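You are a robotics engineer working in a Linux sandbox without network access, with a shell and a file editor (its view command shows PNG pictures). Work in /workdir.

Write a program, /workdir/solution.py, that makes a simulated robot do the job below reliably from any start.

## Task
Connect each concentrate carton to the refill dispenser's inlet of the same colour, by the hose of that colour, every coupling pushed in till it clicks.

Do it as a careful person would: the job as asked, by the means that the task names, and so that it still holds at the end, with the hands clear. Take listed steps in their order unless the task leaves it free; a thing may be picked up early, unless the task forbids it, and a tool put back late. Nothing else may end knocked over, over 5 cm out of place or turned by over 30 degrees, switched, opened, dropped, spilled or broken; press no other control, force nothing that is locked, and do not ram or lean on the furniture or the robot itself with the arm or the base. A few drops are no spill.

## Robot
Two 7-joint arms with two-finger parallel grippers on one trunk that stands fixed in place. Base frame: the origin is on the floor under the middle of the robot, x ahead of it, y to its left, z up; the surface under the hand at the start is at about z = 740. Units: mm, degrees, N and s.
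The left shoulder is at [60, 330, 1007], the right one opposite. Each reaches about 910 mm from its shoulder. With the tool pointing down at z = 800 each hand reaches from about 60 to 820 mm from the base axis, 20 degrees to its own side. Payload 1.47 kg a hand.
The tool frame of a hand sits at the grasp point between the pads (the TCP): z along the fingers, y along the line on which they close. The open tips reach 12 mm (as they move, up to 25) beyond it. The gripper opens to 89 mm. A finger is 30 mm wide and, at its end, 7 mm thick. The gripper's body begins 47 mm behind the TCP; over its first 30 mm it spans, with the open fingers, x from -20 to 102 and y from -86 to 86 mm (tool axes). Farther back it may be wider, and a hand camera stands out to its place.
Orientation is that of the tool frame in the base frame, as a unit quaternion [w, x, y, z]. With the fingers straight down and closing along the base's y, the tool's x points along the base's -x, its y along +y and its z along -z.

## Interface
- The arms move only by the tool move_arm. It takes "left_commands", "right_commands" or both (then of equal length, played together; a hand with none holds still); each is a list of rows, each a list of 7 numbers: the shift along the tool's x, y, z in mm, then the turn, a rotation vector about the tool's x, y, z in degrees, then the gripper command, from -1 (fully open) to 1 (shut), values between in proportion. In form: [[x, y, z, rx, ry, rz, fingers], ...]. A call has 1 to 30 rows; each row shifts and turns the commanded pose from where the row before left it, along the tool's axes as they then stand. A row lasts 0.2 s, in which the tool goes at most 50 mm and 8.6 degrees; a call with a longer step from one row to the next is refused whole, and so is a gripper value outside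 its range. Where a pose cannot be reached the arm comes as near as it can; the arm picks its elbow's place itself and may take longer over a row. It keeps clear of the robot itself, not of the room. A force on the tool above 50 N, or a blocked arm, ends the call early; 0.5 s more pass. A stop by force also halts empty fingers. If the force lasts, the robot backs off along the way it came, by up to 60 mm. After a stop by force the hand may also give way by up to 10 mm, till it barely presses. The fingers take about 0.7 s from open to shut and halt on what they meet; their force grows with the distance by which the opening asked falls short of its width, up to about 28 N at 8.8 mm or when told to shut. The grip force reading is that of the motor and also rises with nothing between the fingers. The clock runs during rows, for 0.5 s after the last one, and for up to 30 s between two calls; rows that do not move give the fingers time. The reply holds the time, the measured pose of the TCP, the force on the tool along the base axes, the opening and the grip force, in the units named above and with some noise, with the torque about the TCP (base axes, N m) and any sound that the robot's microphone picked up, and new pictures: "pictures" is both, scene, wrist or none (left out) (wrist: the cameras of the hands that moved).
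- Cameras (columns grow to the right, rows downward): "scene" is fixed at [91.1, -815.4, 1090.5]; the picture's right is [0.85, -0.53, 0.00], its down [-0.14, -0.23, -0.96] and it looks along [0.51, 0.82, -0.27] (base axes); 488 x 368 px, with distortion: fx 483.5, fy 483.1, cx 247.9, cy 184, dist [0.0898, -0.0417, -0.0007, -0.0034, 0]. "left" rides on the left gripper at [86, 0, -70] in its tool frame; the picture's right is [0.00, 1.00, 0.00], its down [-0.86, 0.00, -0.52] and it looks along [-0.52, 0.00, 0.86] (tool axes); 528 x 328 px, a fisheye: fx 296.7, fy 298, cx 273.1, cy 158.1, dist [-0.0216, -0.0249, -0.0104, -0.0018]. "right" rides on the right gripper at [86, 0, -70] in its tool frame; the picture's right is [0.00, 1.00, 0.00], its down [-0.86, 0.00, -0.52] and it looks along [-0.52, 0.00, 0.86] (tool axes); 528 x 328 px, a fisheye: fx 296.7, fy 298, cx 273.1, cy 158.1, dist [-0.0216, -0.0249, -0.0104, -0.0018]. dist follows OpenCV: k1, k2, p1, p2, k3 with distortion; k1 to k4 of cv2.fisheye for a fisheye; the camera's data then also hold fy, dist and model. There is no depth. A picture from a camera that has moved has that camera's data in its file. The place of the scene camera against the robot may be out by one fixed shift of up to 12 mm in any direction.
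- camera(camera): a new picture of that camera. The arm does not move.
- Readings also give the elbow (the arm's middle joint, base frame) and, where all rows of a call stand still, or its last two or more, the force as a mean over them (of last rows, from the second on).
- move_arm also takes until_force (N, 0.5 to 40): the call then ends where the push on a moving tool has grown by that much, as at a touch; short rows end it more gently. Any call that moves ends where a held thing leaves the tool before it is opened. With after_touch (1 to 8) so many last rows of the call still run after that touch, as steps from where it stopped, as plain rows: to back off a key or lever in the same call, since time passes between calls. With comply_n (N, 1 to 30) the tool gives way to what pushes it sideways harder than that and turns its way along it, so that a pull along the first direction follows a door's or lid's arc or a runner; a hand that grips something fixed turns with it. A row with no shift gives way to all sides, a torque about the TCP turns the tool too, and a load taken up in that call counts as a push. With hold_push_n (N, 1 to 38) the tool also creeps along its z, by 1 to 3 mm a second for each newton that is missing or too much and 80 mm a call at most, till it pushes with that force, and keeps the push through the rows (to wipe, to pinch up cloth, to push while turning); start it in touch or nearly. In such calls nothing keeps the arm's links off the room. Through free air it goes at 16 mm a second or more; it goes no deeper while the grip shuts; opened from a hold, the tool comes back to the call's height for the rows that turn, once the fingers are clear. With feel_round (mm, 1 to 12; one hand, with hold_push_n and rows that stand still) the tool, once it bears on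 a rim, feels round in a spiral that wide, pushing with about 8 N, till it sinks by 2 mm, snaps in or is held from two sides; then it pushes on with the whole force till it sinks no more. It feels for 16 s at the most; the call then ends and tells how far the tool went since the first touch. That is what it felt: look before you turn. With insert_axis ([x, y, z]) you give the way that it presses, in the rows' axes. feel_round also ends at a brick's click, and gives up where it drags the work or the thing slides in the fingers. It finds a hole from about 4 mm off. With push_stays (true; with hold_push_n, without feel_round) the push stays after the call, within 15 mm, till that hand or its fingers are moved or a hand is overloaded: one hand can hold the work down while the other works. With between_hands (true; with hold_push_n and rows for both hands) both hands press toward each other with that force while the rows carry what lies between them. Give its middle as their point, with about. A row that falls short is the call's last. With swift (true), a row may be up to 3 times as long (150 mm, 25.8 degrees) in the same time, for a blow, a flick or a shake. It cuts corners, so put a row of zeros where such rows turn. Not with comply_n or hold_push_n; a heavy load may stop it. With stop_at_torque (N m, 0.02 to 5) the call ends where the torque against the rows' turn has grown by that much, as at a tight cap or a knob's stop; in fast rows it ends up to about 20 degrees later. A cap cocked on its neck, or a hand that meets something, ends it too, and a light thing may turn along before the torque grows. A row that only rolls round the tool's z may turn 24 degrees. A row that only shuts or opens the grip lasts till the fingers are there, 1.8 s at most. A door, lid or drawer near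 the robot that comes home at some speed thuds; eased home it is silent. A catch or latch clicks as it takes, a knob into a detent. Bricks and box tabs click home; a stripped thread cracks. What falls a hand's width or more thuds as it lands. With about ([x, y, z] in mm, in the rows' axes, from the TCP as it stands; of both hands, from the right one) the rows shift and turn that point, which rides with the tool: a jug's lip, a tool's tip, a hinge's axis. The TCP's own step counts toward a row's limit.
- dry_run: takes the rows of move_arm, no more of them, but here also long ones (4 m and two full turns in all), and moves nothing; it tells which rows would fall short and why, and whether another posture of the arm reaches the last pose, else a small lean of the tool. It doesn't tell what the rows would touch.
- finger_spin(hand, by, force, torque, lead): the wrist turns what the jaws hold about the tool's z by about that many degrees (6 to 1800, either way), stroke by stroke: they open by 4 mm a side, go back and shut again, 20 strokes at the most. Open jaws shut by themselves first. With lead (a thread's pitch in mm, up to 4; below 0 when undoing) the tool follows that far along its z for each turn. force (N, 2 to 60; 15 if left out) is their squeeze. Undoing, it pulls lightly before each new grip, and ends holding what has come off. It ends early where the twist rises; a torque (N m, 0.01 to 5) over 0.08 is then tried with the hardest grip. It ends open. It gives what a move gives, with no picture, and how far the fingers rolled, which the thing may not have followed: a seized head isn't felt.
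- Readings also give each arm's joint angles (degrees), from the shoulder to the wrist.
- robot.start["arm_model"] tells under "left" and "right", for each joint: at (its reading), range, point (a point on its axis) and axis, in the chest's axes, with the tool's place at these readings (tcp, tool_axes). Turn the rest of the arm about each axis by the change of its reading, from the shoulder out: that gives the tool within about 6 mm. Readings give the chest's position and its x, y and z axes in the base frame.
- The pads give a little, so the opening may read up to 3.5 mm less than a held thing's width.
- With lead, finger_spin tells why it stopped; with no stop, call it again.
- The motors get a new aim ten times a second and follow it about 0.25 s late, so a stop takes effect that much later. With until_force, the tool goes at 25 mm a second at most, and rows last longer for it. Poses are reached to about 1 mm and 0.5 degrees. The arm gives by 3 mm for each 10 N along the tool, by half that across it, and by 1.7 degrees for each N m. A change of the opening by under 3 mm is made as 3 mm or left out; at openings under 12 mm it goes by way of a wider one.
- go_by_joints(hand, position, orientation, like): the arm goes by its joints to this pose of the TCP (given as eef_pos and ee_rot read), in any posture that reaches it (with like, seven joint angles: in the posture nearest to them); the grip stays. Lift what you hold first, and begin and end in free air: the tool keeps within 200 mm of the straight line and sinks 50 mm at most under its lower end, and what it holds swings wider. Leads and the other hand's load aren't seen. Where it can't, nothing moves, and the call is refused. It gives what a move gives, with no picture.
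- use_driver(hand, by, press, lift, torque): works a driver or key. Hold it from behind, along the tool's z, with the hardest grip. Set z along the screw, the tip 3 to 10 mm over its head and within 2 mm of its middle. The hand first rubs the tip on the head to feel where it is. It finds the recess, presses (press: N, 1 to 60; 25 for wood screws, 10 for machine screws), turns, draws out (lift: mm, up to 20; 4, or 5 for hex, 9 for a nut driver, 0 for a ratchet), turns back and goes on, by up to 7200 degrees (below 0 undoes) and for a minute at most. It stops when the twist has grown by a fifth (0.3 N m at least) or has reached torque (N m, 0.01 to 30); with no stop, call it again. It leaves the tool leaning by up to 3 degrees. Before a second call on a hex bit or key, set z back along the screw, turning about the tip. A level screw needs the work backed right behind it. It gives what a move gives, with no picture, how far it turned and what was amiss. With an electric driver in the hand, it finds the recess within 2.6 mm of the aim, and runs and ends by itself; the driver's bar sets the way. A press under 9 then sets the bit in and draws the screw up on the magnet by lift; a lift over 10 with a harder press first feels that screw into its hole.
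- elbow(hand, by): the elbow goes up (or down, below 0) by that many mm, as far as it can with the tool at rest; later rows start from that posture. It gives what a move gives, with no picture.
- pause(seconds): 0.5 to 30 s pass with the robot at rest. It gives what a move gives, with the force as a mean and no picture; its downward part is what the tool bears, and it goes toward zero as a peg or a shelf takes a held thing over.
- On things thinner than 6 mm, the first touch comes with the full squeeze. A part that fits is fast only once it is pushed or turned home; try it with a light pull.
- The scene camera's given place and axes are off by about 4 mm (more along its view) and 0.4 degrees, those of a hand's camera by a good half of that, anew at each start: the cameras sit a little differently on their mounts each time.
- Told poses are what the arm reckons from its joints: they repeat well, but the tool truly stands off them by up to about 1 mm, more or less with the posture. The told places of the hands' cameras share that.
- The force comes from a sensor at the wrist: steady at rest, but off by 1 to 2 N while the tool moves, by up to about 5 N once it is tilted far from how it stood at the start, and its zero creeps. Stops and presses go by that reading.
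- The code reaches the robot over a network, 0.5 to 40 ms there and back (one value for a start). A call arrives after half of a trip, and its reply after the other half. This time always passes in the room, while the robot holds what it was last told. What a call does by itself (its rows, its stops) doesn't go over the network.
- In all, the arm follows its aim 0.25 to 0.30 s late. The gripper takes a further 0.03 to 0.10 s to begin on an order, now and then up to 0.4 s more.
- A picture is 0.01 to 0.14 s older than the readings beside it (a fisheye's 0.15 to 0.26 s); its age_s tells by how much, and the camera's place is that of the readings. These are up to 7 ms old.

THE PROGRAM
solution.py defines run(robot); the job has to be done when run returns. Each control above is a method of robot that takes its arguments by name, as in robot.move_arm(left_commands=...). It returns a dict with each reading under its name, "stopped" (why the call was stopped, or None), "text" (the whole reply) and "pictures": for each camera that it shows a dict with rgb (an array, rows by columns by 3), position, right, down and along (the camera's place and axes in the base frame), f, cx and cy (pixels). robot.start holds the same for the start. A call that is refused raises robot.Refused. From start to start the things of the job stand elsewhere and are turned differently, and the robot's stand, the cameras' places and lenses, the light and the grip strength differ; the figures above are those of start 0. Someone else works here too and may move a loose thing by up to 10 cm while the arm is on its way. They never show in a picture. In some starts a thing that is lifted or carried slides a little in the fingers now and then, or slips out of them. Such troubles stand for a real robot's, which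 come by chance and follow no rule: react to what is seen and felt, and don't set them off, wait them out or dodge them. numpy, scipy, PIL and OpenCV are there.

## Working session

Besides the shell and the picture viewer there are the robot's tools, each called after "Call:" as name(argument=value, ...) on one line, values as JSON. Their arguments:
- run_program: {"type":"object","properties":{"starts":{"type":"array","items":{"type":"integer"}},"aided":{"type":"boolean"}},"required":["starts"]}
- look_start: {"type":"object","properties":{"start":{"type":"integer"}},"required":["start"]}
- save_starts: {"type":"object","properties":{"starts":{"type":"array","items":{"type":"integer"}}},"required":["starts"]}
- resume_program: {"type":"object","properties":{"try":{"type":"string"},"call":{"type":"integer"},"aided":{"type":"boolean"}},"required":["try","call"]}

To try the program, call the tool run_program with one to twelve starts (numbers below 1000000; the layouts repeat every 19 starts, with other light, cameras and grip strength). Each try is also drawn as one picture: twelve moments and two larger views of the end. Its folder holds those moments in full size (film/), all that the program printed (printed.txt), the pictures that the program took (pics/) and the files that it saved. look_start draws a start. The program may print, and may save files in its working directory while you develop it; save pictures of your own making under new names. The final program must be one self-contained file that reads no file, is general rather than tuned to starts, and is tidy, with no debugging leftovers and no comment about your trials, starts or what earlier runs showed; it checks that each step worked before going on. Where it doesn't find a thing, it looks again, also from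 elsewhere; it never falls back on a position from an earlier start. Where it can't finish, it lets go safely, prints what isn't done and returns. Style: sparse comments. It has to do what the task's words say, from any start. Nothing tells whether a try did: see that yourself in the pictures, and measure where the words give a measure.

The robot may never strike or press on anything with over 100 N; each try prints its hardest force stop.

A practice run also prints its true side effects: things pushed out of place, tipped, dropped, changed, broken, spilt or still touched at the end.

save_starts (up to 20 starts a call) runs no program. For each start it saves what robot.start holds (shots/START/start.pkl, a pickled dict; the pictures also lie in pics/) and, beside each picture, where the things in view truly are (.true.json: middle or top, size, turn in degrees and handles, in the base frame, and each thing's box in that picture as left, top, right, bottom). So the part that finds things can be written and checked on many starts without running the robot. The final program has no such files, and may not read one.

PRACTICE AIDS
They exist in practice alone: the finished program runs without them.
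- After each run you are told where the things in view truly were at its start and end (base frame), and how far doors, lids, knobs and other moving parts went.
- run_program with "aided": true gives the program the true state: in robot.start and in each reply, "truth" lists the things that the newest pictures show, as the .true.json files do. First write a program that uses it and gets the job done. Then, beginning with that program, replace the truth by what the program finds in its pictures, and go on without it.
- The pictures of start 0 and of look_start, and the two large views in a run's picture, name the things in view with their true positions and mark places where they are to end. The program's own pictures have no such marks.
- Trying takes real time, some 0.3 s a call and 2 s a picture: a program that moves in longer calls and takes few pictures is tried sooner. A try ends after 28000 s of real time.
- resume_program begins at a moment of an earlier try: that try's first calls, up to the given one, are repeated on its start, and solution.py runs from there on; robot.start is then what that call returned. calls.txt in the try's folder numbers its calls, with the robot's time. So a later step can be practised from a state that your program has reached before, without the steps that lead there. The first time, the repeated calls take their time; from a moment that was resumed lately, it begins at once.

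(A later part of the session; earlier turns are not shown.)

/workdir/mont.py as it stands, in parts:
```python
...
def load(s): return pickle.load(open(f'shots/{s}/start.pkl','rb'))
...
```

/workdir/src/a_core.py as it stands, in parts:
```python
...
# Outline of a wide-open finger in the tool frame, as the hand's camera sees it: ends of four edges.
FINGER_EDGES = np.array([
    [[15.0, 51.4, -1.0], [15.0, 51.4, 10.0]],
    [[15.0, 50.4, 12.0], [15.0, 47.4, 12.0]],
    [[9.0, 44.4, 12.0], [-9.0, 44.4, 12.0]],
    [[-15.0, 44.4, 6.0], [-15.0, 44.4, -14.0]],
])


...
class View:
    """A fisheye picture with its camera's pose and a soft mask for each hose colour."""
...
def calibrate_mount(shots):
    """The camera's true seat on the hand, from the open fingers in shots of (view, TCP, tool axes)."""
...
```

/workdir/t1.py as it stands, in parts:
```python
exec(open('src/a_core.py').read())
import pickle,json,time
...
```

```bash
cd /workdir && cat ex/base.py ex/util.py && cat cam.py && cat kin.py && cat show.py && ls shots/0 shots/0/pics && cat shots/0/pics/000_right.true.json | head -80
```

```text
import numpy as np, cv2, pickle, time
from scipy.spatial.transform import Rotation as Rot, Slerp
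def q2R(q): return Rot.from_quat([q[1],q[2],q[3],q[0]]).as_matrix()
def toolR(yaw=0,tilt=0,roll=0):
    base=np.diag([-1.,1,-1])
    return (Rot.from_euler('z',yaw,degrees=True)*Rot.from_euler('x',roll,degrees=True)*Rot.from_euler('y',-tilt,degrees=True)).as_matrix()@base
class Bot:
    def __init__(s,robot):
        s.r=robot; s.last=robot.start; s.grip={'left':-1,'right':-1}; s.log=[]; s.cmd={h:s.pose(h) for h in ('left','right')}
    def pose(s,h): return np.array(s.last[h+'_eef_pos'],float), q2R(s.last[h+'_ee_rot'])
    def rows(s,h,way,step=45,ang=8,grip=None):
        p,R=s.cmd[h]; out=[]; s.prev=(p,R)
        if grip is not None: s.grip[h]=grip
        for q,Q in way:
            q=np.array(q,float); Q=R if Q is None else Q
            rv=Rot.from_matrix(R.T@Q).as_rotvec()
            n=max(1,int(np.ceil(max(np.linalg.norm(q-p)/step,np.degrees(np.linalg.norm(rv))/ang))))
            d=(q-p)/n
            for i in range(n):
                out.append([*map(float,R.T@d),*map(float,np.degrees(rv/n)),float(s.grip[h])])
                R=R@Rot.from_rotvec(rv/n).as_matrix()
            p=q
        s.cmd[h]=(p,R)
        return out
    def call(s,name,tag='',**kw):
        r=getattr(s.r,name)(**kw)
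        if 'left_eef_pos' in r: s.last=r
        s.log.append((tag,name,kw,r)); return r
    def go(s,h,way,step=45,ang=8,grip=None,still=0,tag='',**kw):
        rows=s.rows(h,way,step,ang,grip)+[[0,0,0,0,0,0,float(s.grip[h])]]*still
        while rows:
            r=s.call('move_arm',tag,**{h+'_commands':rows[:30]},**kw); rows=rows[30:]
            if r['stopped']: break
        p,R=s.pose(h)
        if r['stopped'] or any('reach' in k for k in r):
            if 'lies on' in (r['stopped'] or ''):
                a=s.prev[0]; d=s.cmd[h][0]-a; d/=np.linalg.norm(d); s.cmd[h]=(a+d*((p-a)@d),s.cmd[h][1])
            else: s.cmd[h]=(p,R)
        print(tag,h,'t',r['time'],'p',p,'err',np.round(p-s.cmd[h][0],1),np.round(np.degrees(Rot.from_matrix(R@s.cmd[h][1].T).as_rotvec()),1),'F',r[h+'_ft_force'],'w',r[h+'_width'],'g',r[h+'_grasp_force'],'stop',(r['stopped'] or '')[:70],{k:v for k,v in r.items() if k not in s.r.start and k!='truth' and 'allow' not in k and 'stopped' not in k and ('mean' not in k or h in k)})
        return r
    def snap(s,c,tag=''):
        return s.call('camera',tag,camera=c)
    def save(s): pickle.dump(s.log,open('log.pkl','wb'))
def gcmd(w): return float(np.clip(1-2*w/89,-1,1))
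L=25.0
def unit(yaw): return np.array([np.cos(np.radians(yaw)),np.sin(np.radians(yaw)),0])
def offs(t):
    t=np.radians(t); return 3+L*np.sin(t)+15*np.cos(t), 1.5+L*np.cos(t)+15*np.sin(t)-9
def tcp(front,yaw,t):
    a,z=offs(t); return np.array(front,float)-a*unit(yaw)+[0,0,z]
def pick(b,h,c,yaw,t):
    f=np.array(c,float)+10.5*unit(yaw); p=tcp(f,yaw,t); R=toolR(yaw,t)
    b.go(h,[(p+[0,0,50],R)],grip=gcmd(32),still=1,tag='over')
    b.go(h,[(p,R)],step=15,still=1,tag='down')
    b.go(h,[],grip=1,still=4,tag='shut',pictures='wrist')
    b.go(h,[(p+[-10,0,50],R)],step=15,still=1,tag='up',pictures='wrist')
import numpy as np, cv2, pickle, json
class Cam:
    def __init__(s,p):
        s.rgb=p['rgb']; s.o=np.array(p['position'],float)
        R=np.array([p['right'],p['down'],p['along']],float); u,_,vt=np.linalg.svd(R); s.R=u@vt
        s.f=np.array([p['f'],p.get('fy',p['f'])]); s.c=np.array([p['cx'],p['cy']]); s.k=np.array(p['dist']); s.model=p['model']
    def proj(s,P):
        q=(np.asarray(P,float)-s.o)@s.R.T
        if s.model=='fisheye':
            r=np.hypot(q[...,0],q[...,1])+1e-9; t=np.arctan2(r,q[...,2]); t2=t*t
            td=t*(1+t2*(s.k[0]+t2*(s.k[1]+t2*(s.k[2]+t2*s.k[3]))))
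            return q[...,:2]*(td/r)[...,None]*s.f+s.c
        x=q[...,0]/q[...,2];y=q[...,1]/q[...,2];r2=x*x+y*y;k1,k2,p1,p2,k3=s.k
        g=1+r2*(k1+r2*(k2+r2*k3))
        return np.stack([x*g+2*p1*x*y+p2*(r2+2*x*x),y*g+p1*(r2+2*y*y)+2*p2*x*y],-1)*s.f+s.c
    def ray(s,uv):
        d=(np.asarray(uv,float)-s.c)/s.f; td=np.linalg.norm(d,axis=-1)+1e-9; t=td.copy()
        for _ in range(12):
            t2=t*t; t=td/(1+t2*(s.k[0]+t2*(s.k[1]+t2*(s.k[2]+t2*s.k[3]))))
        return np.concatenate([d*(np.sin(t)/td)[...,None],np.cos(t)[...,None]],-1)@s.R
    def plane(s,o,a,b,na,nb,res):
        A,B=np.meshgrid((np.arange(na)-(na-1)/2)*res,(np.arange(nb)-(nb-1)/2)*res)
        uv=s.proj(np.array(o)+A[...,None]*np.array(a)+B[...,None]*np.array(b)).astype(np.float32)
        return cv2.remap(s.rgb,uv[...,0],uv[...,1],cv2.INTER_CUBIC)
def tri(os_,ds):
    A=np.zeros((3,3));b=np.zeros(3)
    for o,d in zip(os_,ds):
        M=np.eye(3)-np.outer(d,d);A+=M;b+=M@o
    return np.linalg.solve(A,b)
def views(run):
    L=pickle.load(open(f'runs/{run}/log.pkl','rb')); V={}
    for tag,name,kw,r in L:
        for c,p in r.get('pictures',{}).items(): V[tag]=Cam(p)
    return V,L
import numpy as np, pickle
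from scipy.spatial.transform import Rotation as Rot
def toolR(yaw=0,tilt=0):
    return Rot.from_euler('yz',[-tilt,yaw],degrees=True).as_matrix()@np.diag([-1.,1,-1])
def rod(a,t):
    K=np.array([[0,-a[2],a[1]],[a[2],0,-a[0]],[-a[1],a[0],0]]); return np.eye(3)+np.sin(t)*K+(1-np.cos(t))*K@K
class Kin:
    def __init__(s,m,chest):
        s.at=np.array(m['at']);s.lim=np.array(m['range']);s.pt=np.array(m['point'])+chest;s.ax=np.array(m['axis']);s.ax/=np.linalg.norm(s.ax,axis=1)[:,None]
        s.tcp=np.array(m['tcp'])+chest;s.R=np.array(m['tool_axes']).T
    def fk(s,q):
        R=np.eye(3);t=np.zeros(3);P=[];A=[]
        for p,a,d in zip(s.pt,s.ax,np.radians(q-s.at)):
            P.append(R@p+t);A.append(R@a);Q=rod(a,d);t=t+R@(p-Q@p);R=R@Q
        return R@s.tcp+t,R@s.R,np.array(P),np.array(A)
    def ik(s,p,R,q,n=60,m=4):
        q=np.array(q,float)
        for _ in range(n):
            c,C,P,A=s.fk(q);e=np.r_[(p-c)/300,Rot.from_matrix(R@C.T).as_rotvec()]
            if np.linalg.norm(e)<2e-3: return q
            J=np.vstack([np.cross(A,c-P).T/300,A.T])
            room=np.minimum(q-s.lim[:,0],s.lim[:,1]-q)-m
            W=np.clip(room/25,0.02,1)
            d=W*(J.T@np.linalg.solve((J*W)@J.T+1e-3*np.eye(6),e))
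            q=np.clip(q+np.degrees(d)*min(1,0.3/np.abs(d).max()),s.lim[:,0]+m,s.lim[:,1]-m)
        return None
if __name__=='__main__':
    d=pickle.load(open('shots/1/start.pkl','rb'));ch=np.array(d['chest position'])
    K={h:Kin(d['arm_model'][h],ch) for h in('left','right')}
    for h in K:
        print(h,np.round(K[h].fk(np.zeros(7))[0]),np.round(K[h].fk(np.zeros(7))[2]).tolist(),np.round(K[h].fk(np.zeros(7))[3],2).tolist())
    k=K['right'];q0=np.array(d['right_joint angles'])
    for x in (526,626,676):
      for tilt in (12,20):
        q=q0;last=None
        for y in range(-200,400,10):
            q=k.ik(np.array([x,y,800.]),toolR(0,tilt),q)
            if q is None:break
            last=(y,np.round(q))
        print(x,tilt,last)
    for y in (-400,-300,-200,-100,0,100):
        q=k.ik(np.array([500,y,770.]),toolR(-20,12),q0);last=None
        for yaw in range(-20,150,5):
            if q is None:break
            q=k.ik(np.array([500,y,770.]),toolR(yaw,12),q)
            if q is not None:last=(yaw,np.round(q),np.round(k.fk(q)[2][3]))
        print(y,last)
import sys,cv2,numpy as np
# show.py out scale cols files...
out,sc,cols=sys.argv[1],float(sys.argv[2]),int(sys.argv[3])
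ims=[]
for f in sys.argv[4:]:
    im=cv2.imread(f); im=cv2.resize(im,None,fx=sc,fy=sc,interpolation=cv2.INTER_CUBIC if sc>1 else cv2.INTER_AREA)
    cv2.putText(im,f.split('/')[-1][:-4],(4,14),0,0.5,(0,255,255),1); ims.append(im)
H=max(i.shape[0] for i in ims);W=max(i.shape[1] for i in ims)
ims=[np.pad(i,((0,H-i.shape[0]),(0,W-i.shape[1]),(0,0))) for i in ims]
while len(ims)%cols: ims.append(np.zeros_like(ims[0]))
cv2.imwrite(out,np.vstack([np.hstack(ims[i:i+cols]) for i in range(0,len(ims),cols)]))
shots/0:
pics
start.pkl

shots/0/pics:
000_left.json
000_left.png
000_left.true.json
000_right.json
000_right.png
000_right.true.json
000_scene.json
000_scene.png
000_scene.true.json
{"time_s": 0.0, "things": [{"name": "purple hose", "centre": [404.0, 88.0, 744.0], "corners": [[318.0, 115.0, 743.0], [339.0, 37.0, 743.0], [520.0, 54.0, 749.0], [515.0, 134.0, 749.0]], "top_z": 749.0, "box": [467, -36, 558, 116]}, {"name": "purple hose coupling", "centre": [537.0, 134.0, 749.0], "size": [18.0, 18.0, 49.0], "yaw": -88.0, "tilt": 90, "foot_top_z": [740.0, 758.0], "box": [519, 102, 534, 131]}, {"name": "purple hose coupling", "centre": [542.0, 55.0, 749.0], "size": [18.0, 18.0, 49.0], "yaw": -87.0, "tilt": 90, "foot_top_z": [740.0, 758.0], "box": [495, 100, 510, 130]}, {"name": "blue hose", "centre": [334.0, 189.0, 745.0], "corners": [[246.0, 193.0, 740.0], [406.0, 83.0, 751.0], [460.0, 188.0, 749.0], [289.0, 259.0, 742.0]], "top_z": 751.0, "box": [483, -53, 573, 98]}, {"name": "blue hose coupling", "centre": [481.0, 180.0, 749.0], "size": [18.0, 18.0, 49.0], "yaw": -110.0, "tilt": 90, "foot_top_z": [740.0, 758.0], "box": [534, 77, 551, 107]}, {"name": "blue hose coupling", "centre": [424.0, 69.0, 750.0], "size": [18.0, 18.0, 49.0], "yaw": -128.0, "tilt": 86, "foot_top_z": [739.0,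 760.0], "box": [505, 34, 532, 70]}, {"name": "pink hose", "centre": [435.0, -50.0, 744.0], "corners": [[355.0, -84.0, 743.0], [542.0, -103.0, 749.0], [551.0, -23.0, 749.0], [368.0, -2.0, 743.0]], "top_z": 749.0, "box": [407, -37, 516, 122]}, {"name": "pink hose coupling", "centre": [574.0, -26.0, 749.0], "size": [18.0, 18.0, 49.0], "yaw": -97.0, "tilt": 90, "foot_top_z": [740.0, 758.0], "box": [459, 114, 476, 145]}, {"name": "pink hose coupling", "centre": [564.0, -105.0, 749.0], "size": [18.0, 18.0, 49.0], "yaw": -97.0, "tilt": 90, "foot_top_z": [740.0, 758.0], "box": [421, 105, 439, 138]}, {"name": "green hose", "centre": [386.0, -344.0, 744.0], "corners": [[301.0, -323.0, 743.0], [307.0, -385.0, 743.0], [503.0, -371.0, 749.0], [494.0, -292.0, 749.0]], "top_z": 749.0, "box": [212, -87, 315, 75]}, {"name": "green hose coupling", "centre": [526.0, -369.0, 749.0], "size": [18.0, 18.0, 49.0], "yaw": -84.0, "tilt": 90, "foot_top_z": [740.0, 758.0], "box": [240, 73, 257, 110]}, {"name": "green hose coupling", "centre": [517.0, -289.0, 749.0], "size": [18.0, 18.0, 49.0], "yaw": -84.0, "tilt": 90, "foot_top_z": [740.0, 758.0], "box": [303, 66, 320, 103]}, {"name": "yellow hose", "centre": [455.0, -221.0, 744.0], "corners": [[363.0, -206.0, 743.0], [388.0, -270.0, 743.0], [572.0, -248.0, 749.0], [563.0, -168.0, 749.0]], "top_z": 749.0, "box": [314, -39, 412, 126]}, {"name": "yellow hose coupling", "centre": [594.0, -245.0, 749.0], "size": [18.0, 18.0, 49.0], "yaw": -83.0, "tilt": 90, "foot_top_z": [740.0, 758.0], "box": [332, 122, 346, 155]}, {"name": "yellow hose coupling", "centre": [585.0, -166.0, 749.0], "size": [18.0, 18.0, 49.0], "yaw": -83.0, "tilt": 90, "foot_top_z": [740.0, 758.0], "box": [384, 117, 400, 149]}, {"name": "dish liquid carton", "centre": [732.0, -355.0,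 790.0], "size": [80.0, 165.0, 100.0], "yaw": -90.0, "tilt": 0, "foot_top_z": [740.0, 840.0], "box": [227, 169, 292, 288]}]}
```

```bash
cd /workdir && ls runs/*/pics | head -120; python3 show.py v/a.png 1.5 2 start0/pics/000_scene.png start0/pics/000_right.png start0/pics/000_left.png; cat m4.py m5.py
```

```text
runs/002_start0/pics:
000_left.json
000_left.png
000_right.json
000_right.png
000_scene.json
000_scene.png
002_right.json
002_right.png
004_right.json
004_right.png
006_right.json
006_right.png
009_right.json
009_right.png
011_right.json
011_right.png
013_right.json
013_right.png
016_left.json
016_left.png
017_scene.json
017_scene.png
019_left.json
019_left.png
020_right.json
020_right.png

runs/003_start0/pics:
000_left.json
000_left.png
000_right.json
000_right.png
000_scene.json
000_scene.png
013_right.json
013_right.png
014_right.json
014_right.png
015_right.json
015_right.png
015_scene.json
015_scene.png
023_right.json
023_right.png
024_right.json
024_right.png
025_right.json
025_right.png
029_right.json
029_right.png
030_right.json
030_right.png
031_right.json
031_right.png
031_scene.json
031_scene.png
032_right.json
032_right.png
032_scene.json
032_scene.png
033_right.json
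033_right.png
034_right.json
034_right.png

runs/004_start0/pics:
000_left.json
000_left.png
000_right.json
000_right.png
000_scene.json
000_scene.png
003_right.json
003_right.png
005_right.json
005_right.png
006_right.json
006_right.png

runs/005_start0/pics:
000_left.json
000_left.png
000_right.json
000_right.png
000_scene.json
000_scene.png
003_right.json
003_right.png
005_right.json
005_right.png
006_right.json
006_right.png
029_right.json
029_right.png
033_right.json
033_right.png
035_right.json
035_right.png
038_right.json
038_right.png
040_right.json
040_right.png
041_right.json
041_right.png
042_right.json
042_right.png
044_right.json
044_right.png
045_right.json
045_right.png
045_scene.json
045_scene.png
from cam import *
D={}
tiles=[]
for s in range(59):
    d=pickle.load(open(f'shots/{s}/start.pkl','rb'))
    for h in('left','right'):
        c=Cam(d['pictures'][h]);im=c.rgb.astype(float)+2
        if s>=19 and h=='left': tiles.append(cv2.resize(c.rgb,None,fx=.5,fy=.5,interpolation=cv2.INTER_AREA))
        L=np.log(im);a=L[...,0]-L[...,1];b=L[...,2]-L[...,1]
        m=(im.min(-1)>30)&(im.max(-1)<245)&(np.hypot(a,b)<0.3);w=np.array([np.median(a[m]),np.median(b[m])])
        D.setdefault('wb',[]).append(w)
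        for t in json.load(open(f'shots/{s}/pics/000_{h}.true.json'))['things']:
            if 'coupling' in t['name']:
                u,v=np.round(c.proj(t['centre'])).astype(int)
                if 3<u<524 and 3<v<324:
                    D.setdefault(t['name'].split()[0],[]).extend(np.stack([a[v-1:v+2,u-1:u+2].ravel()-w[0],b[v-1:v+2,u-1:u+2].ravel()-w[1]],1))
            if 'carton' in t['name'] and t['yaw']==-90:
                for k,o in(('brown',[-82.5,28,-25]),('browntop',[0,30,50])):
                    u,v=np.round(c.proj(np.array(t['centre'])+o)).astype(int)
                    if 3<u<524 and 3<v<324: D.setdefault(k,[]).extend(np.stack([a[v-1:v+2,u-1:u+2].ravel()-w[0],b[v-1:v+2,u-1:u+2].ravel()-w[1]],1))
img=np.full((1000,1000,3),255,np.uint8)
C=dict(wb=(0,0,0),browntop=(200,170,120),brown=(110,60,10),yellow=(230,200,0),green=(0,160,0),blue=(0,80,255),pink=(255,90,170),purple=(130,0,200))
for g in np.arange(-2.5,2.6,.5):
    k=int(500+g*200);cv2.line(img,(k,0),(k,999),(200,200,200));cv2.line(img,(0,k),(999,k),(200,200,200));cv2.putText(img,str(g),(k,12),0,.4,(0,0,0));cv2.putText(img,str(-g),(0,k),0,.4,(0,0,0))
for k,v in D.items():
    for p in v: cv2.circle(img,(int(500+p[0]*200),int(500-p[1]*200)),1,C[k],-1)
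cv2.imwrite('v/a.png',img[...,::-1])
cv2.imwrite('v/b.png',np.vstack([np.hstack(tiles[i:i+5]) for i in range(0,40,5)])[...,::-1])
from cam import *
from scipy.spatial.transform import Rotation as Rot
def q2R(q): return Rot.from_quat([*q[1:],q[0]]).as_matrix()
L=pickle.load(open('runs/005_start0/log.pkl','rb'))
for tag,n,k,r in L:
    if 'right' in r.get('pictures',{}) and 'right_ee_rot' in r:
        c=Cam(r['pictures']['right']);R=q2R(r['right_ee_rot']);print(tag,np.round(c.R@(r['right_eef_pos']-c.o),2),np.round(np.degrees(Rot.from_matrix(c.R@R).as_rotvec()),2))
acc=[];offs=[]
for s in range(59):
    d=pickle.load(open(f'shots/{s}/start.pkl','rb'))
    for h in('left','right'):
        c=Cam(d['pictures'][h]);R=q2R(d[h+'_ee_rot']);offs.append(np.r_[R.T@(c.o-d[h+'_eef_pos']),(c.R@R)[2],d[h+'_width']])
print(np.round(np.mean(offs,0),4),np.round(np.std(offs,0),4))
ims=[]
for s in (10,17):
    d=pickle.load(open(f'shots/{s}/start.pkl','rb'));h='right' if s==17 else 'left'
    c=Cam(d['pictures'][h]);R=q2R(d[h+'_ee_rot']);p=np.array(d[h+'_eef_pos'])
    im=(255*(c.rgb/255.)**0.5).astype(np.uint8);S=6;im=cv2.resize(im,None,fx=S,fy=S,interpolation=cv2.INTER_CUBIC)
    for sg in(-1,1):
        for a,b in(((15,51.4,-10),(15,51.4,12)),((15,51.4,12),(15,44.4,12)),((15,44.4,12),(-15,44.4,12)),((-15,44.4,12),(-15,44.4,-20))):
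            uv=(c.proj(p+np.array([a,b])*[1,sg,1]@R.T)+.5)*S
            cv2.line(im,tuple(uv[0].astype(int)),tuple(uv[1].astype(int)),(255,0,0),1)
    ims.append(np.hstack([im[195*S:305*S,80*S:200*S],im[195*S:305*S,350*S:470*S]]))
cv2.imwrite('v/a.png',np.vstack(ims)[...,::-1])
```

View /workdir/v/a.png

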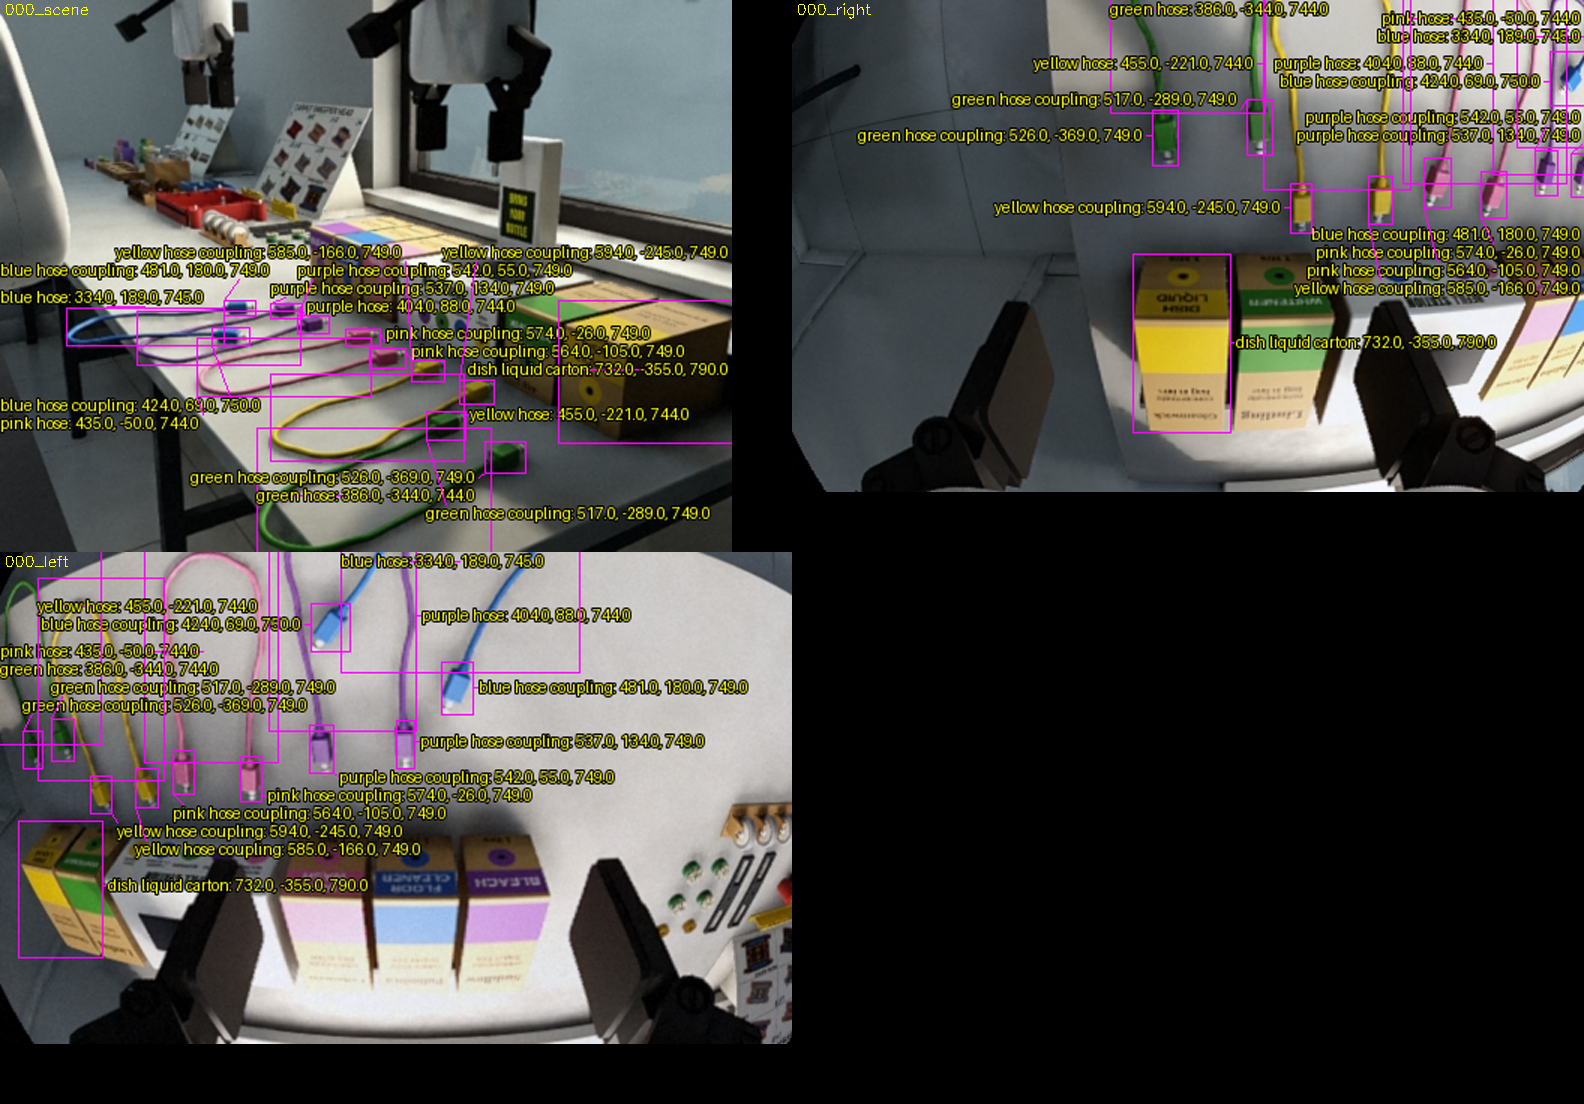

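```bash
cd /workdir && cat > t2.py <<'EOF'
exec(open('src/a_core.py').read())
import pickle,json,time
def q2R(q): return Rotation.from_quat([*q[1:],q[0]]).as_matrix()
S=[]
for s in range(59):
    d=pickle.load(open(f'shots/{s}/start.pkl','rb'))
    for h in('left','right'):
        S.append((View(d['pictures'][h]),np.array(d[h+'_eef_pos']),q2R(d[h+'_ee_rot'])))
def edges(p):
    yo,zt,yi,yf=p
    return np.array([[[15,yo,-1],[15,yo,10]],[[15,yo-1,zt],[15,yi+3,zt]],[[9,yi,zt],[-9,yi,zt]],[[-15,yf,6],[-15,yf,-14]]],float)
def ev(p):
    global FINGER_EDGES
    FINGER_EDGES=edges(p)
    o=[calibrate_mount([s]) for s in S]
    M=np.array([a for a,b in o]);R=np.array([b for a,b in o])
    return M,np.median(R,0).reshape(2,8,4),R
for p in ([52.3,12,45.4,45.4],[52.3,12,45.2,45.6],[52.4,11.8,45.2,45.7]):
    M,r,R=ev(p);print(p,M.mean(0).round(2),M.std(0).round(2),r.mean((0,1)).round(2),np.percentile(R.std(1),[50,90,100]).round(2))
print(r.mean(0).round(2))
EOF
python3 t2.py
```

```text
[52.3, 12, 45.4, 45.4] [ 0.14 -0.75  0.24  0.   -0.    0.02] [1.55 1.33 3.1  0.01 0.03 0.2 ] [-0.09  0.15 -0.3   0.2 ] [0.33 0.47 0.66]
[52.3, 12, 45.2, 45.6] [ 0.12 -0.85  0.37  0.    0.    0.04] [1.57 1.34 3.1  0.01 0.04 0.21] [-0.   -0.    0.02 -0.02] [0.23 0.37 0.82]
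[52.4, 11.8, 45.2, 45.7] [ 0.13 -0.8   0.06 -0.    0.01  0.04] [1.56 1.34 3.1  0.01 0.04 0.2 ] [ 0.03 -0.06  0.12 -0.09] [0.25 0.37 0.8 ]
[[ 0.02 -0.05  0.02 -0.04]
 [-0.   -0.06  0.07 -0.02]
 [ 0.01 -0.07  0.1  -0.05]
 [ 0.03 -0.06  0.11 -0.07]
 [ 0.02 -0.06  0.14 -0.09]
 [ 0.04 -0.06  0.17 -0.13]
 [ 0.07 -0.06  0.15 -0.14]
 [ 0.07 -0.04  0.2  -0.2 ]]
```

```bash
cd /workdir && python3 - <<'EOF'
s=open('src/a_core.py').read()
a=s.index('FINGER_EDGES = np.array(['); b=s.index('])\n',a)+3
s=s[:a]+'''FINGER_EDGES = np.array([
    [[14.5, 52.3, -2.0], [14.5, 52.3, 9.0]],
    [[14.5, 51.3, 11.2], [14.5, 48.2, 11.2]],
    [[8.5, 45.2, 11.2], [-9.5, 45.2, 11.2]],
    [[-15.5, 45.6, 5.0], [-15.5, 45.6, -15.0]],
])
'''+s[b:]
open('src/a_core.py','w').write(s)
EOF
python3 t1.py | tail -6
cat > t3.py <<'EOF'
exec(open('src/a_core.py').read())
import pickle,sys
PAL=dict(pink=(255,120,190),purple=(150,40,255),blue=(0,120,255),green=(0,220,0),yellow=(255,230,0))
def mk(v):
    return np.clip(sum(v.masks[c][...,None]*np.array(PAL[c]) for c in PAL),0,255).astype(np.uint8)
T=[]
for s,h in((21,'left'),(26,'right'),(33,'left'),(40,'right'),(47,'left'),(55,'right')):
    v=View(pickle.load(open(f'shots/{s}/start.pkl','rb'))['pictures'][h]);T.append(np.vstack([v.rgb.astype(np.uint8)[:230],mk(v)[:230]]))
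cv2.imwrite('v/a.png',np.vstack([np.hstack(T[:3]),np.hstack(T[3:])])[...,::-1])
EOF
python3 t3.py
```

```text
53 left [ 1.3   0.54 -2.97 -0.01 -0.03  0.52] 0.63
mean [ 0.13 -0.01 -0.05  0.    0.    0.04] sd [1.56 1.34 3.1  0.01 0.04 0.2 ] 13.640051126480103
[[-0.03 -0.04 -0.02 -0.01 -0.01  0.    0.03  0.05]
 [ 0.01 -0.   -0.02 -0.01 -0.01 -0.01 -0.01  0.01]
 [-0.07 -0.05 -0.    0.01  0.04  0.07  0.07  0.11]
 [ 0.03  0.05  0.01  0.01 -0.03 -0.07 -0.08 -0.15]] [0.23248743 0.37679306 0.70777195]
```

View /workdir/v/a.png

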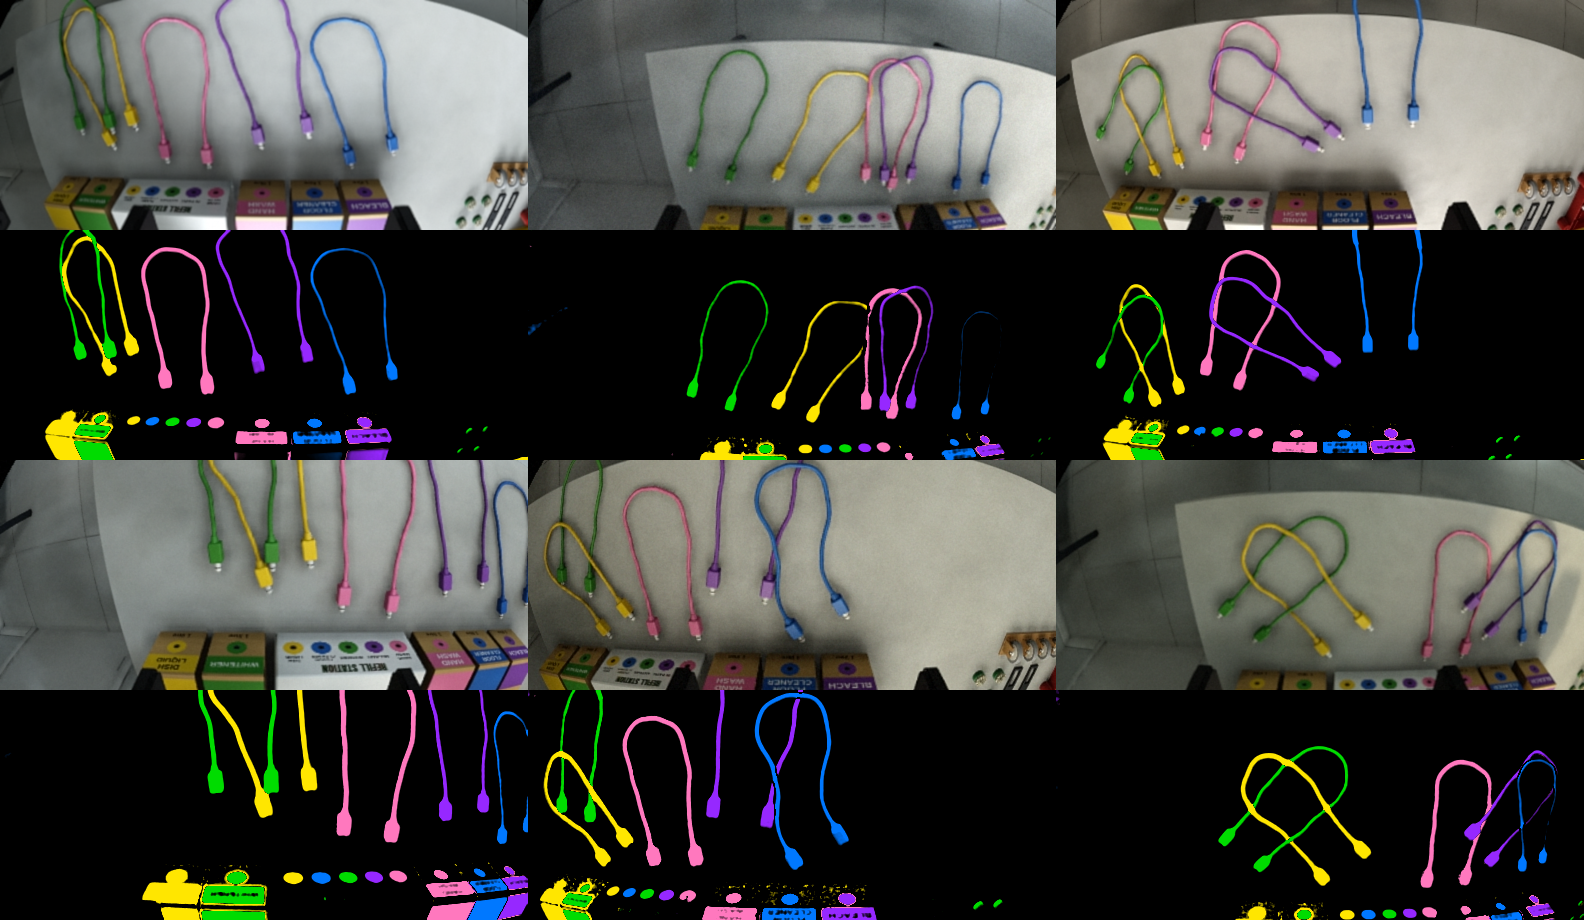

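```bash
cd /workdir && python3 - <<'EOF'
import pickle,numpy as np
for run in ('003_start0','005_start0'):
    L=pickle.load(open(f'runs/{run}/log.pkl','rb'))
    for i,(tag,n,k,r) in enumerate(L):
        if n=='move_arm' and r['right_eef_pos'][0]>590 and r['right_eef_pos'][2]<812 and r['right_eef_pos'][2]>790:
            print(run[:3],i,tag,r['right_eef_pos'],r['right_ft_force'],r.get('right_mean force'),{a:b for a,b in k.items() if 'comm' not in a and a not in('pictures','insert_axis')},(r['stopped'] or '')[:30],r.get('heard'))
for tag,n,k,r in L:
    if r.get('stopped'): print(r['stopped']);break
print([r['text'] for tag,n,k,r in L if r.get('heard')][0][:900])
EOF
```

```text
003 11 pre [591.3, -185.0, 796.1] [-0.7, 0.3, -0.7] [-0.32, 0.2, -0.91] {}  None
003 12 in18 [610.2, -185.2, 796.6] [-1.1, 0.2, -0.3] [-0.55, 0.09, -0.57] {}  None
003 13 in14 [612.6, -185.3, 796.7] [-1.3, -0.2, -0.3] [-1.16, -0.24, -0.49] {}  None
003 14 in11 [613.0, -184.9, 796.1] [-10.6, -0.7, 2.5] [-10.25, -0.7, 2.44] {}  None
003 15 in8 [613.2, -185.1, 795.9] [-25.7, -1.2, 8.0] [-25.23, -1.14, 7.75] {}  None
003 16 in6 [616.9, -184.7, 791.6] [-31.5, -1.8, 3.0] [-32.05, -1.8, 3.94] {}  None
003 17 in4 [617.1, -184.7, 791.1] [-39.2, -2.3, -2.3] [-39.15, -2.43, -1.69] {}  None
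003 19 open [630.9, -183.6, 801.0] [-0.9, 0.1, -0.8] [-32.47, -1.39, -0.17] {} stopped in row 1 (right hand): None
003 25 pre [600.8, -355.3, 796.5] [-0.7, 0.2, -0.9] [-0.7, 0.14, -0.83] {}  None
003 26 push [613.3, -356.0, 793.1] [-0.9, -0.3, -0.4] None {'until_force': 35} stopped in row 15 (right hand) None
003 27 open [613.3, -356.0, 793.1] [-0.6, -0.5, -0.3] [-0.72, -0.47, -0.3] {}  None
005 4 pre [606.7, -185.1, 800.2] [-0.7, 0.0, -0.2] [-0.18, 0.05, -0.66] {}  None
005 5 in14.0 [613.0, -185.2, 800.3] [-0.7, -0.1, -0.7] [-0.56, -0.15, -0.78] {}  None
005 6 in12.5 [613.6, -185.6, 799.9] [-0.9, -0.3, -1.0] [-0.71, -0.01, -0.45] {}  None
005 7 in11.0 [615.0, -185.6, 800.6] [-2.7, -0.7, 0.7] [-2.75, -0.54, 0.85] {}  None
005 8 in9.5 [616.0, -185.6, 800.6] [-4.8, -0.9, 0.9] [-4.86, -0.69, 0.82] {}  None
005 9 in8.0 [616.4, -185.6, 800.9] [-6.5, -1.4, 1.6] [-6.49, -1.43, 1.58] {}  None
005 10 in6.5 [618.8, -185.5, 800.9] [-6.0, -0.9, 1.1] [-5.82, -0.89, 1.02] {}  None
005 11 in5.0 [619.6, -185.5, 800.9] [-9.5, -0.9, 2.3] [-9.26, -1.03, 2.32] {}  None
005 12 in3.5 [619.8, -185.5, 800.9] [-10.6, -1.2, 2.5] [-10.55, -1.18, 2.66] {}  None
005 13 in2.0 [620.4, -185.6, 800.8] [-12.9, -1.7, 3.9] [-12.86, -1.44, 4.0] {}  None
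005 14 in0.5 [621.1, -185.5, 801.0] [-16.0, -2.3, 5.3] [-15.96, -2.18, 5.43] {}  None
005 15 in-1.0 [621.6, -185.6, 801.0] [-19.0, -1.7, 6.6] [-19.01, -1.68, 6.64] {}  None
005 16 in-2.5 [624.9, -185.5, 801.2] [-14.1, -1.6, 4.1] [-16.01, -1.72, 4.8] {}  snap
005 17 in-4.0 [625.4, -185.6, 801.2] [-16.0, -1.3, 5.0] [-15.97, -1.23, 4.9] {}  None
005 18 in-5.5 [625.7, -185.4, 801.2] [-20.3, -1.8, 6.4] [-20.24, -1.86, 6.43] {}  None
005 19 in-7.0 [625.8, -185.4, 801.2] [-24.3, -2.4, 8.1] [-24.49, -2.35, 8.05] {}  None
005 20 in-8.5 [625.9, -185.4, 801.1] [-26.3, -1.8, 8.9] [-26.34, -1.83, 8.88] {}  None
005 21 in-10.0 [626.2, -185.5, 800.6] [-30.7, -1.7, 11.0] [-30.73, -1.71, 11.18] {}  None
005 22 in-11.5 [626.4, -185.5, 800.6] [-34.1, -2.5, 12.8] [-33.93, -2.59, 12.7] {}  None
005 24 out0.0 [625.9, -185.6, 800.1] [-4.6, -1.0, 0.5] [-5.16, -0.75, 0.5] {}  None
005 25 out2.0 [626.0, -185.5, 800.2] [0.2, -0.1, -3.1] [0.27, -0.12, -2.96] {}  None
005 26 out4.0 [625.8, -185.5, 800.0] [6.0, 0.1, -5.6] [5.79, 0.1, -5.59] {}  None
005 27 open [625.8, -185.5, 800.0] [-0.6, 0.1, -0.3] [-0.65, 0.01, -0.4] {}  None
005 33 pre [609.9, -351.7, 798.6] [-0.7, 0.3, -0.4] [-0.58, 0.15, -0.49] {}  None
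005 34 feel [626.8, -356.4, 801.9] [-4.9, 1.3, 2.1] [-10.98, 0.71, 1.17] {'hold_push_n': 30, 'feel_round': 5} stopped in row 5 (right hand): None
005 35 open [626.8, -356.3, 801.8] [-0.9, 0.4, -0.5] [-0.89, 0.5, -0.43] {}  None
stopped in row 5 (right hand): it sank and bears again, or is held from two sides; the commanded pose is now the measured one
time: 22.2
left_eef_pos: [440.3, 142.3, 1061.7]
left_ee_rot: [0.0, 0.0, 1.0, 0.0]
left_ft_force: [-0.2, 0.1, 0.2]
left_mean force: [-0.23, 0.08, 0.21]
left_wrist_torque: [-0.01, -0.04, 0.0]
left_width: 88.7
left_grasp_force: 0.1
left_joint angles: [82.0, -17.1, -48.3, 112.5, -12.9, 79.4, -142.6]
left_elbow: [91.0, 388.1, 1297.2]
right_eef_pos: [624.9, -185.5, 801.2]
right_ee_rot: [0.098, 0.0, 0.995, -0.001]
right_ft_force: [-14.1, -1.6, 4.1]
right_mean force: [-16.01, -1.72, 4.8]
right_wrist_torque: [-0.06, 0.0, -0.07]
right_width: 18.1
right_grasp_force: 28.6
right_joint angles: [-113.0, -47.6, 121.0, 108.3, 54.9, 44.2, 161.0]
right_elbow: [193.0, -132.1, 1184.9]
right joints allow a turn about the tool's z of: [20.0, -360.0]
chest position: [-0.3, -0.1, 1007.0]
chest axes: [[1.0, 0.0, 0.0004], [0.0, 1.0, 0.0], [-0.0004, 0.0, 1.0]]
heard: snap
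```

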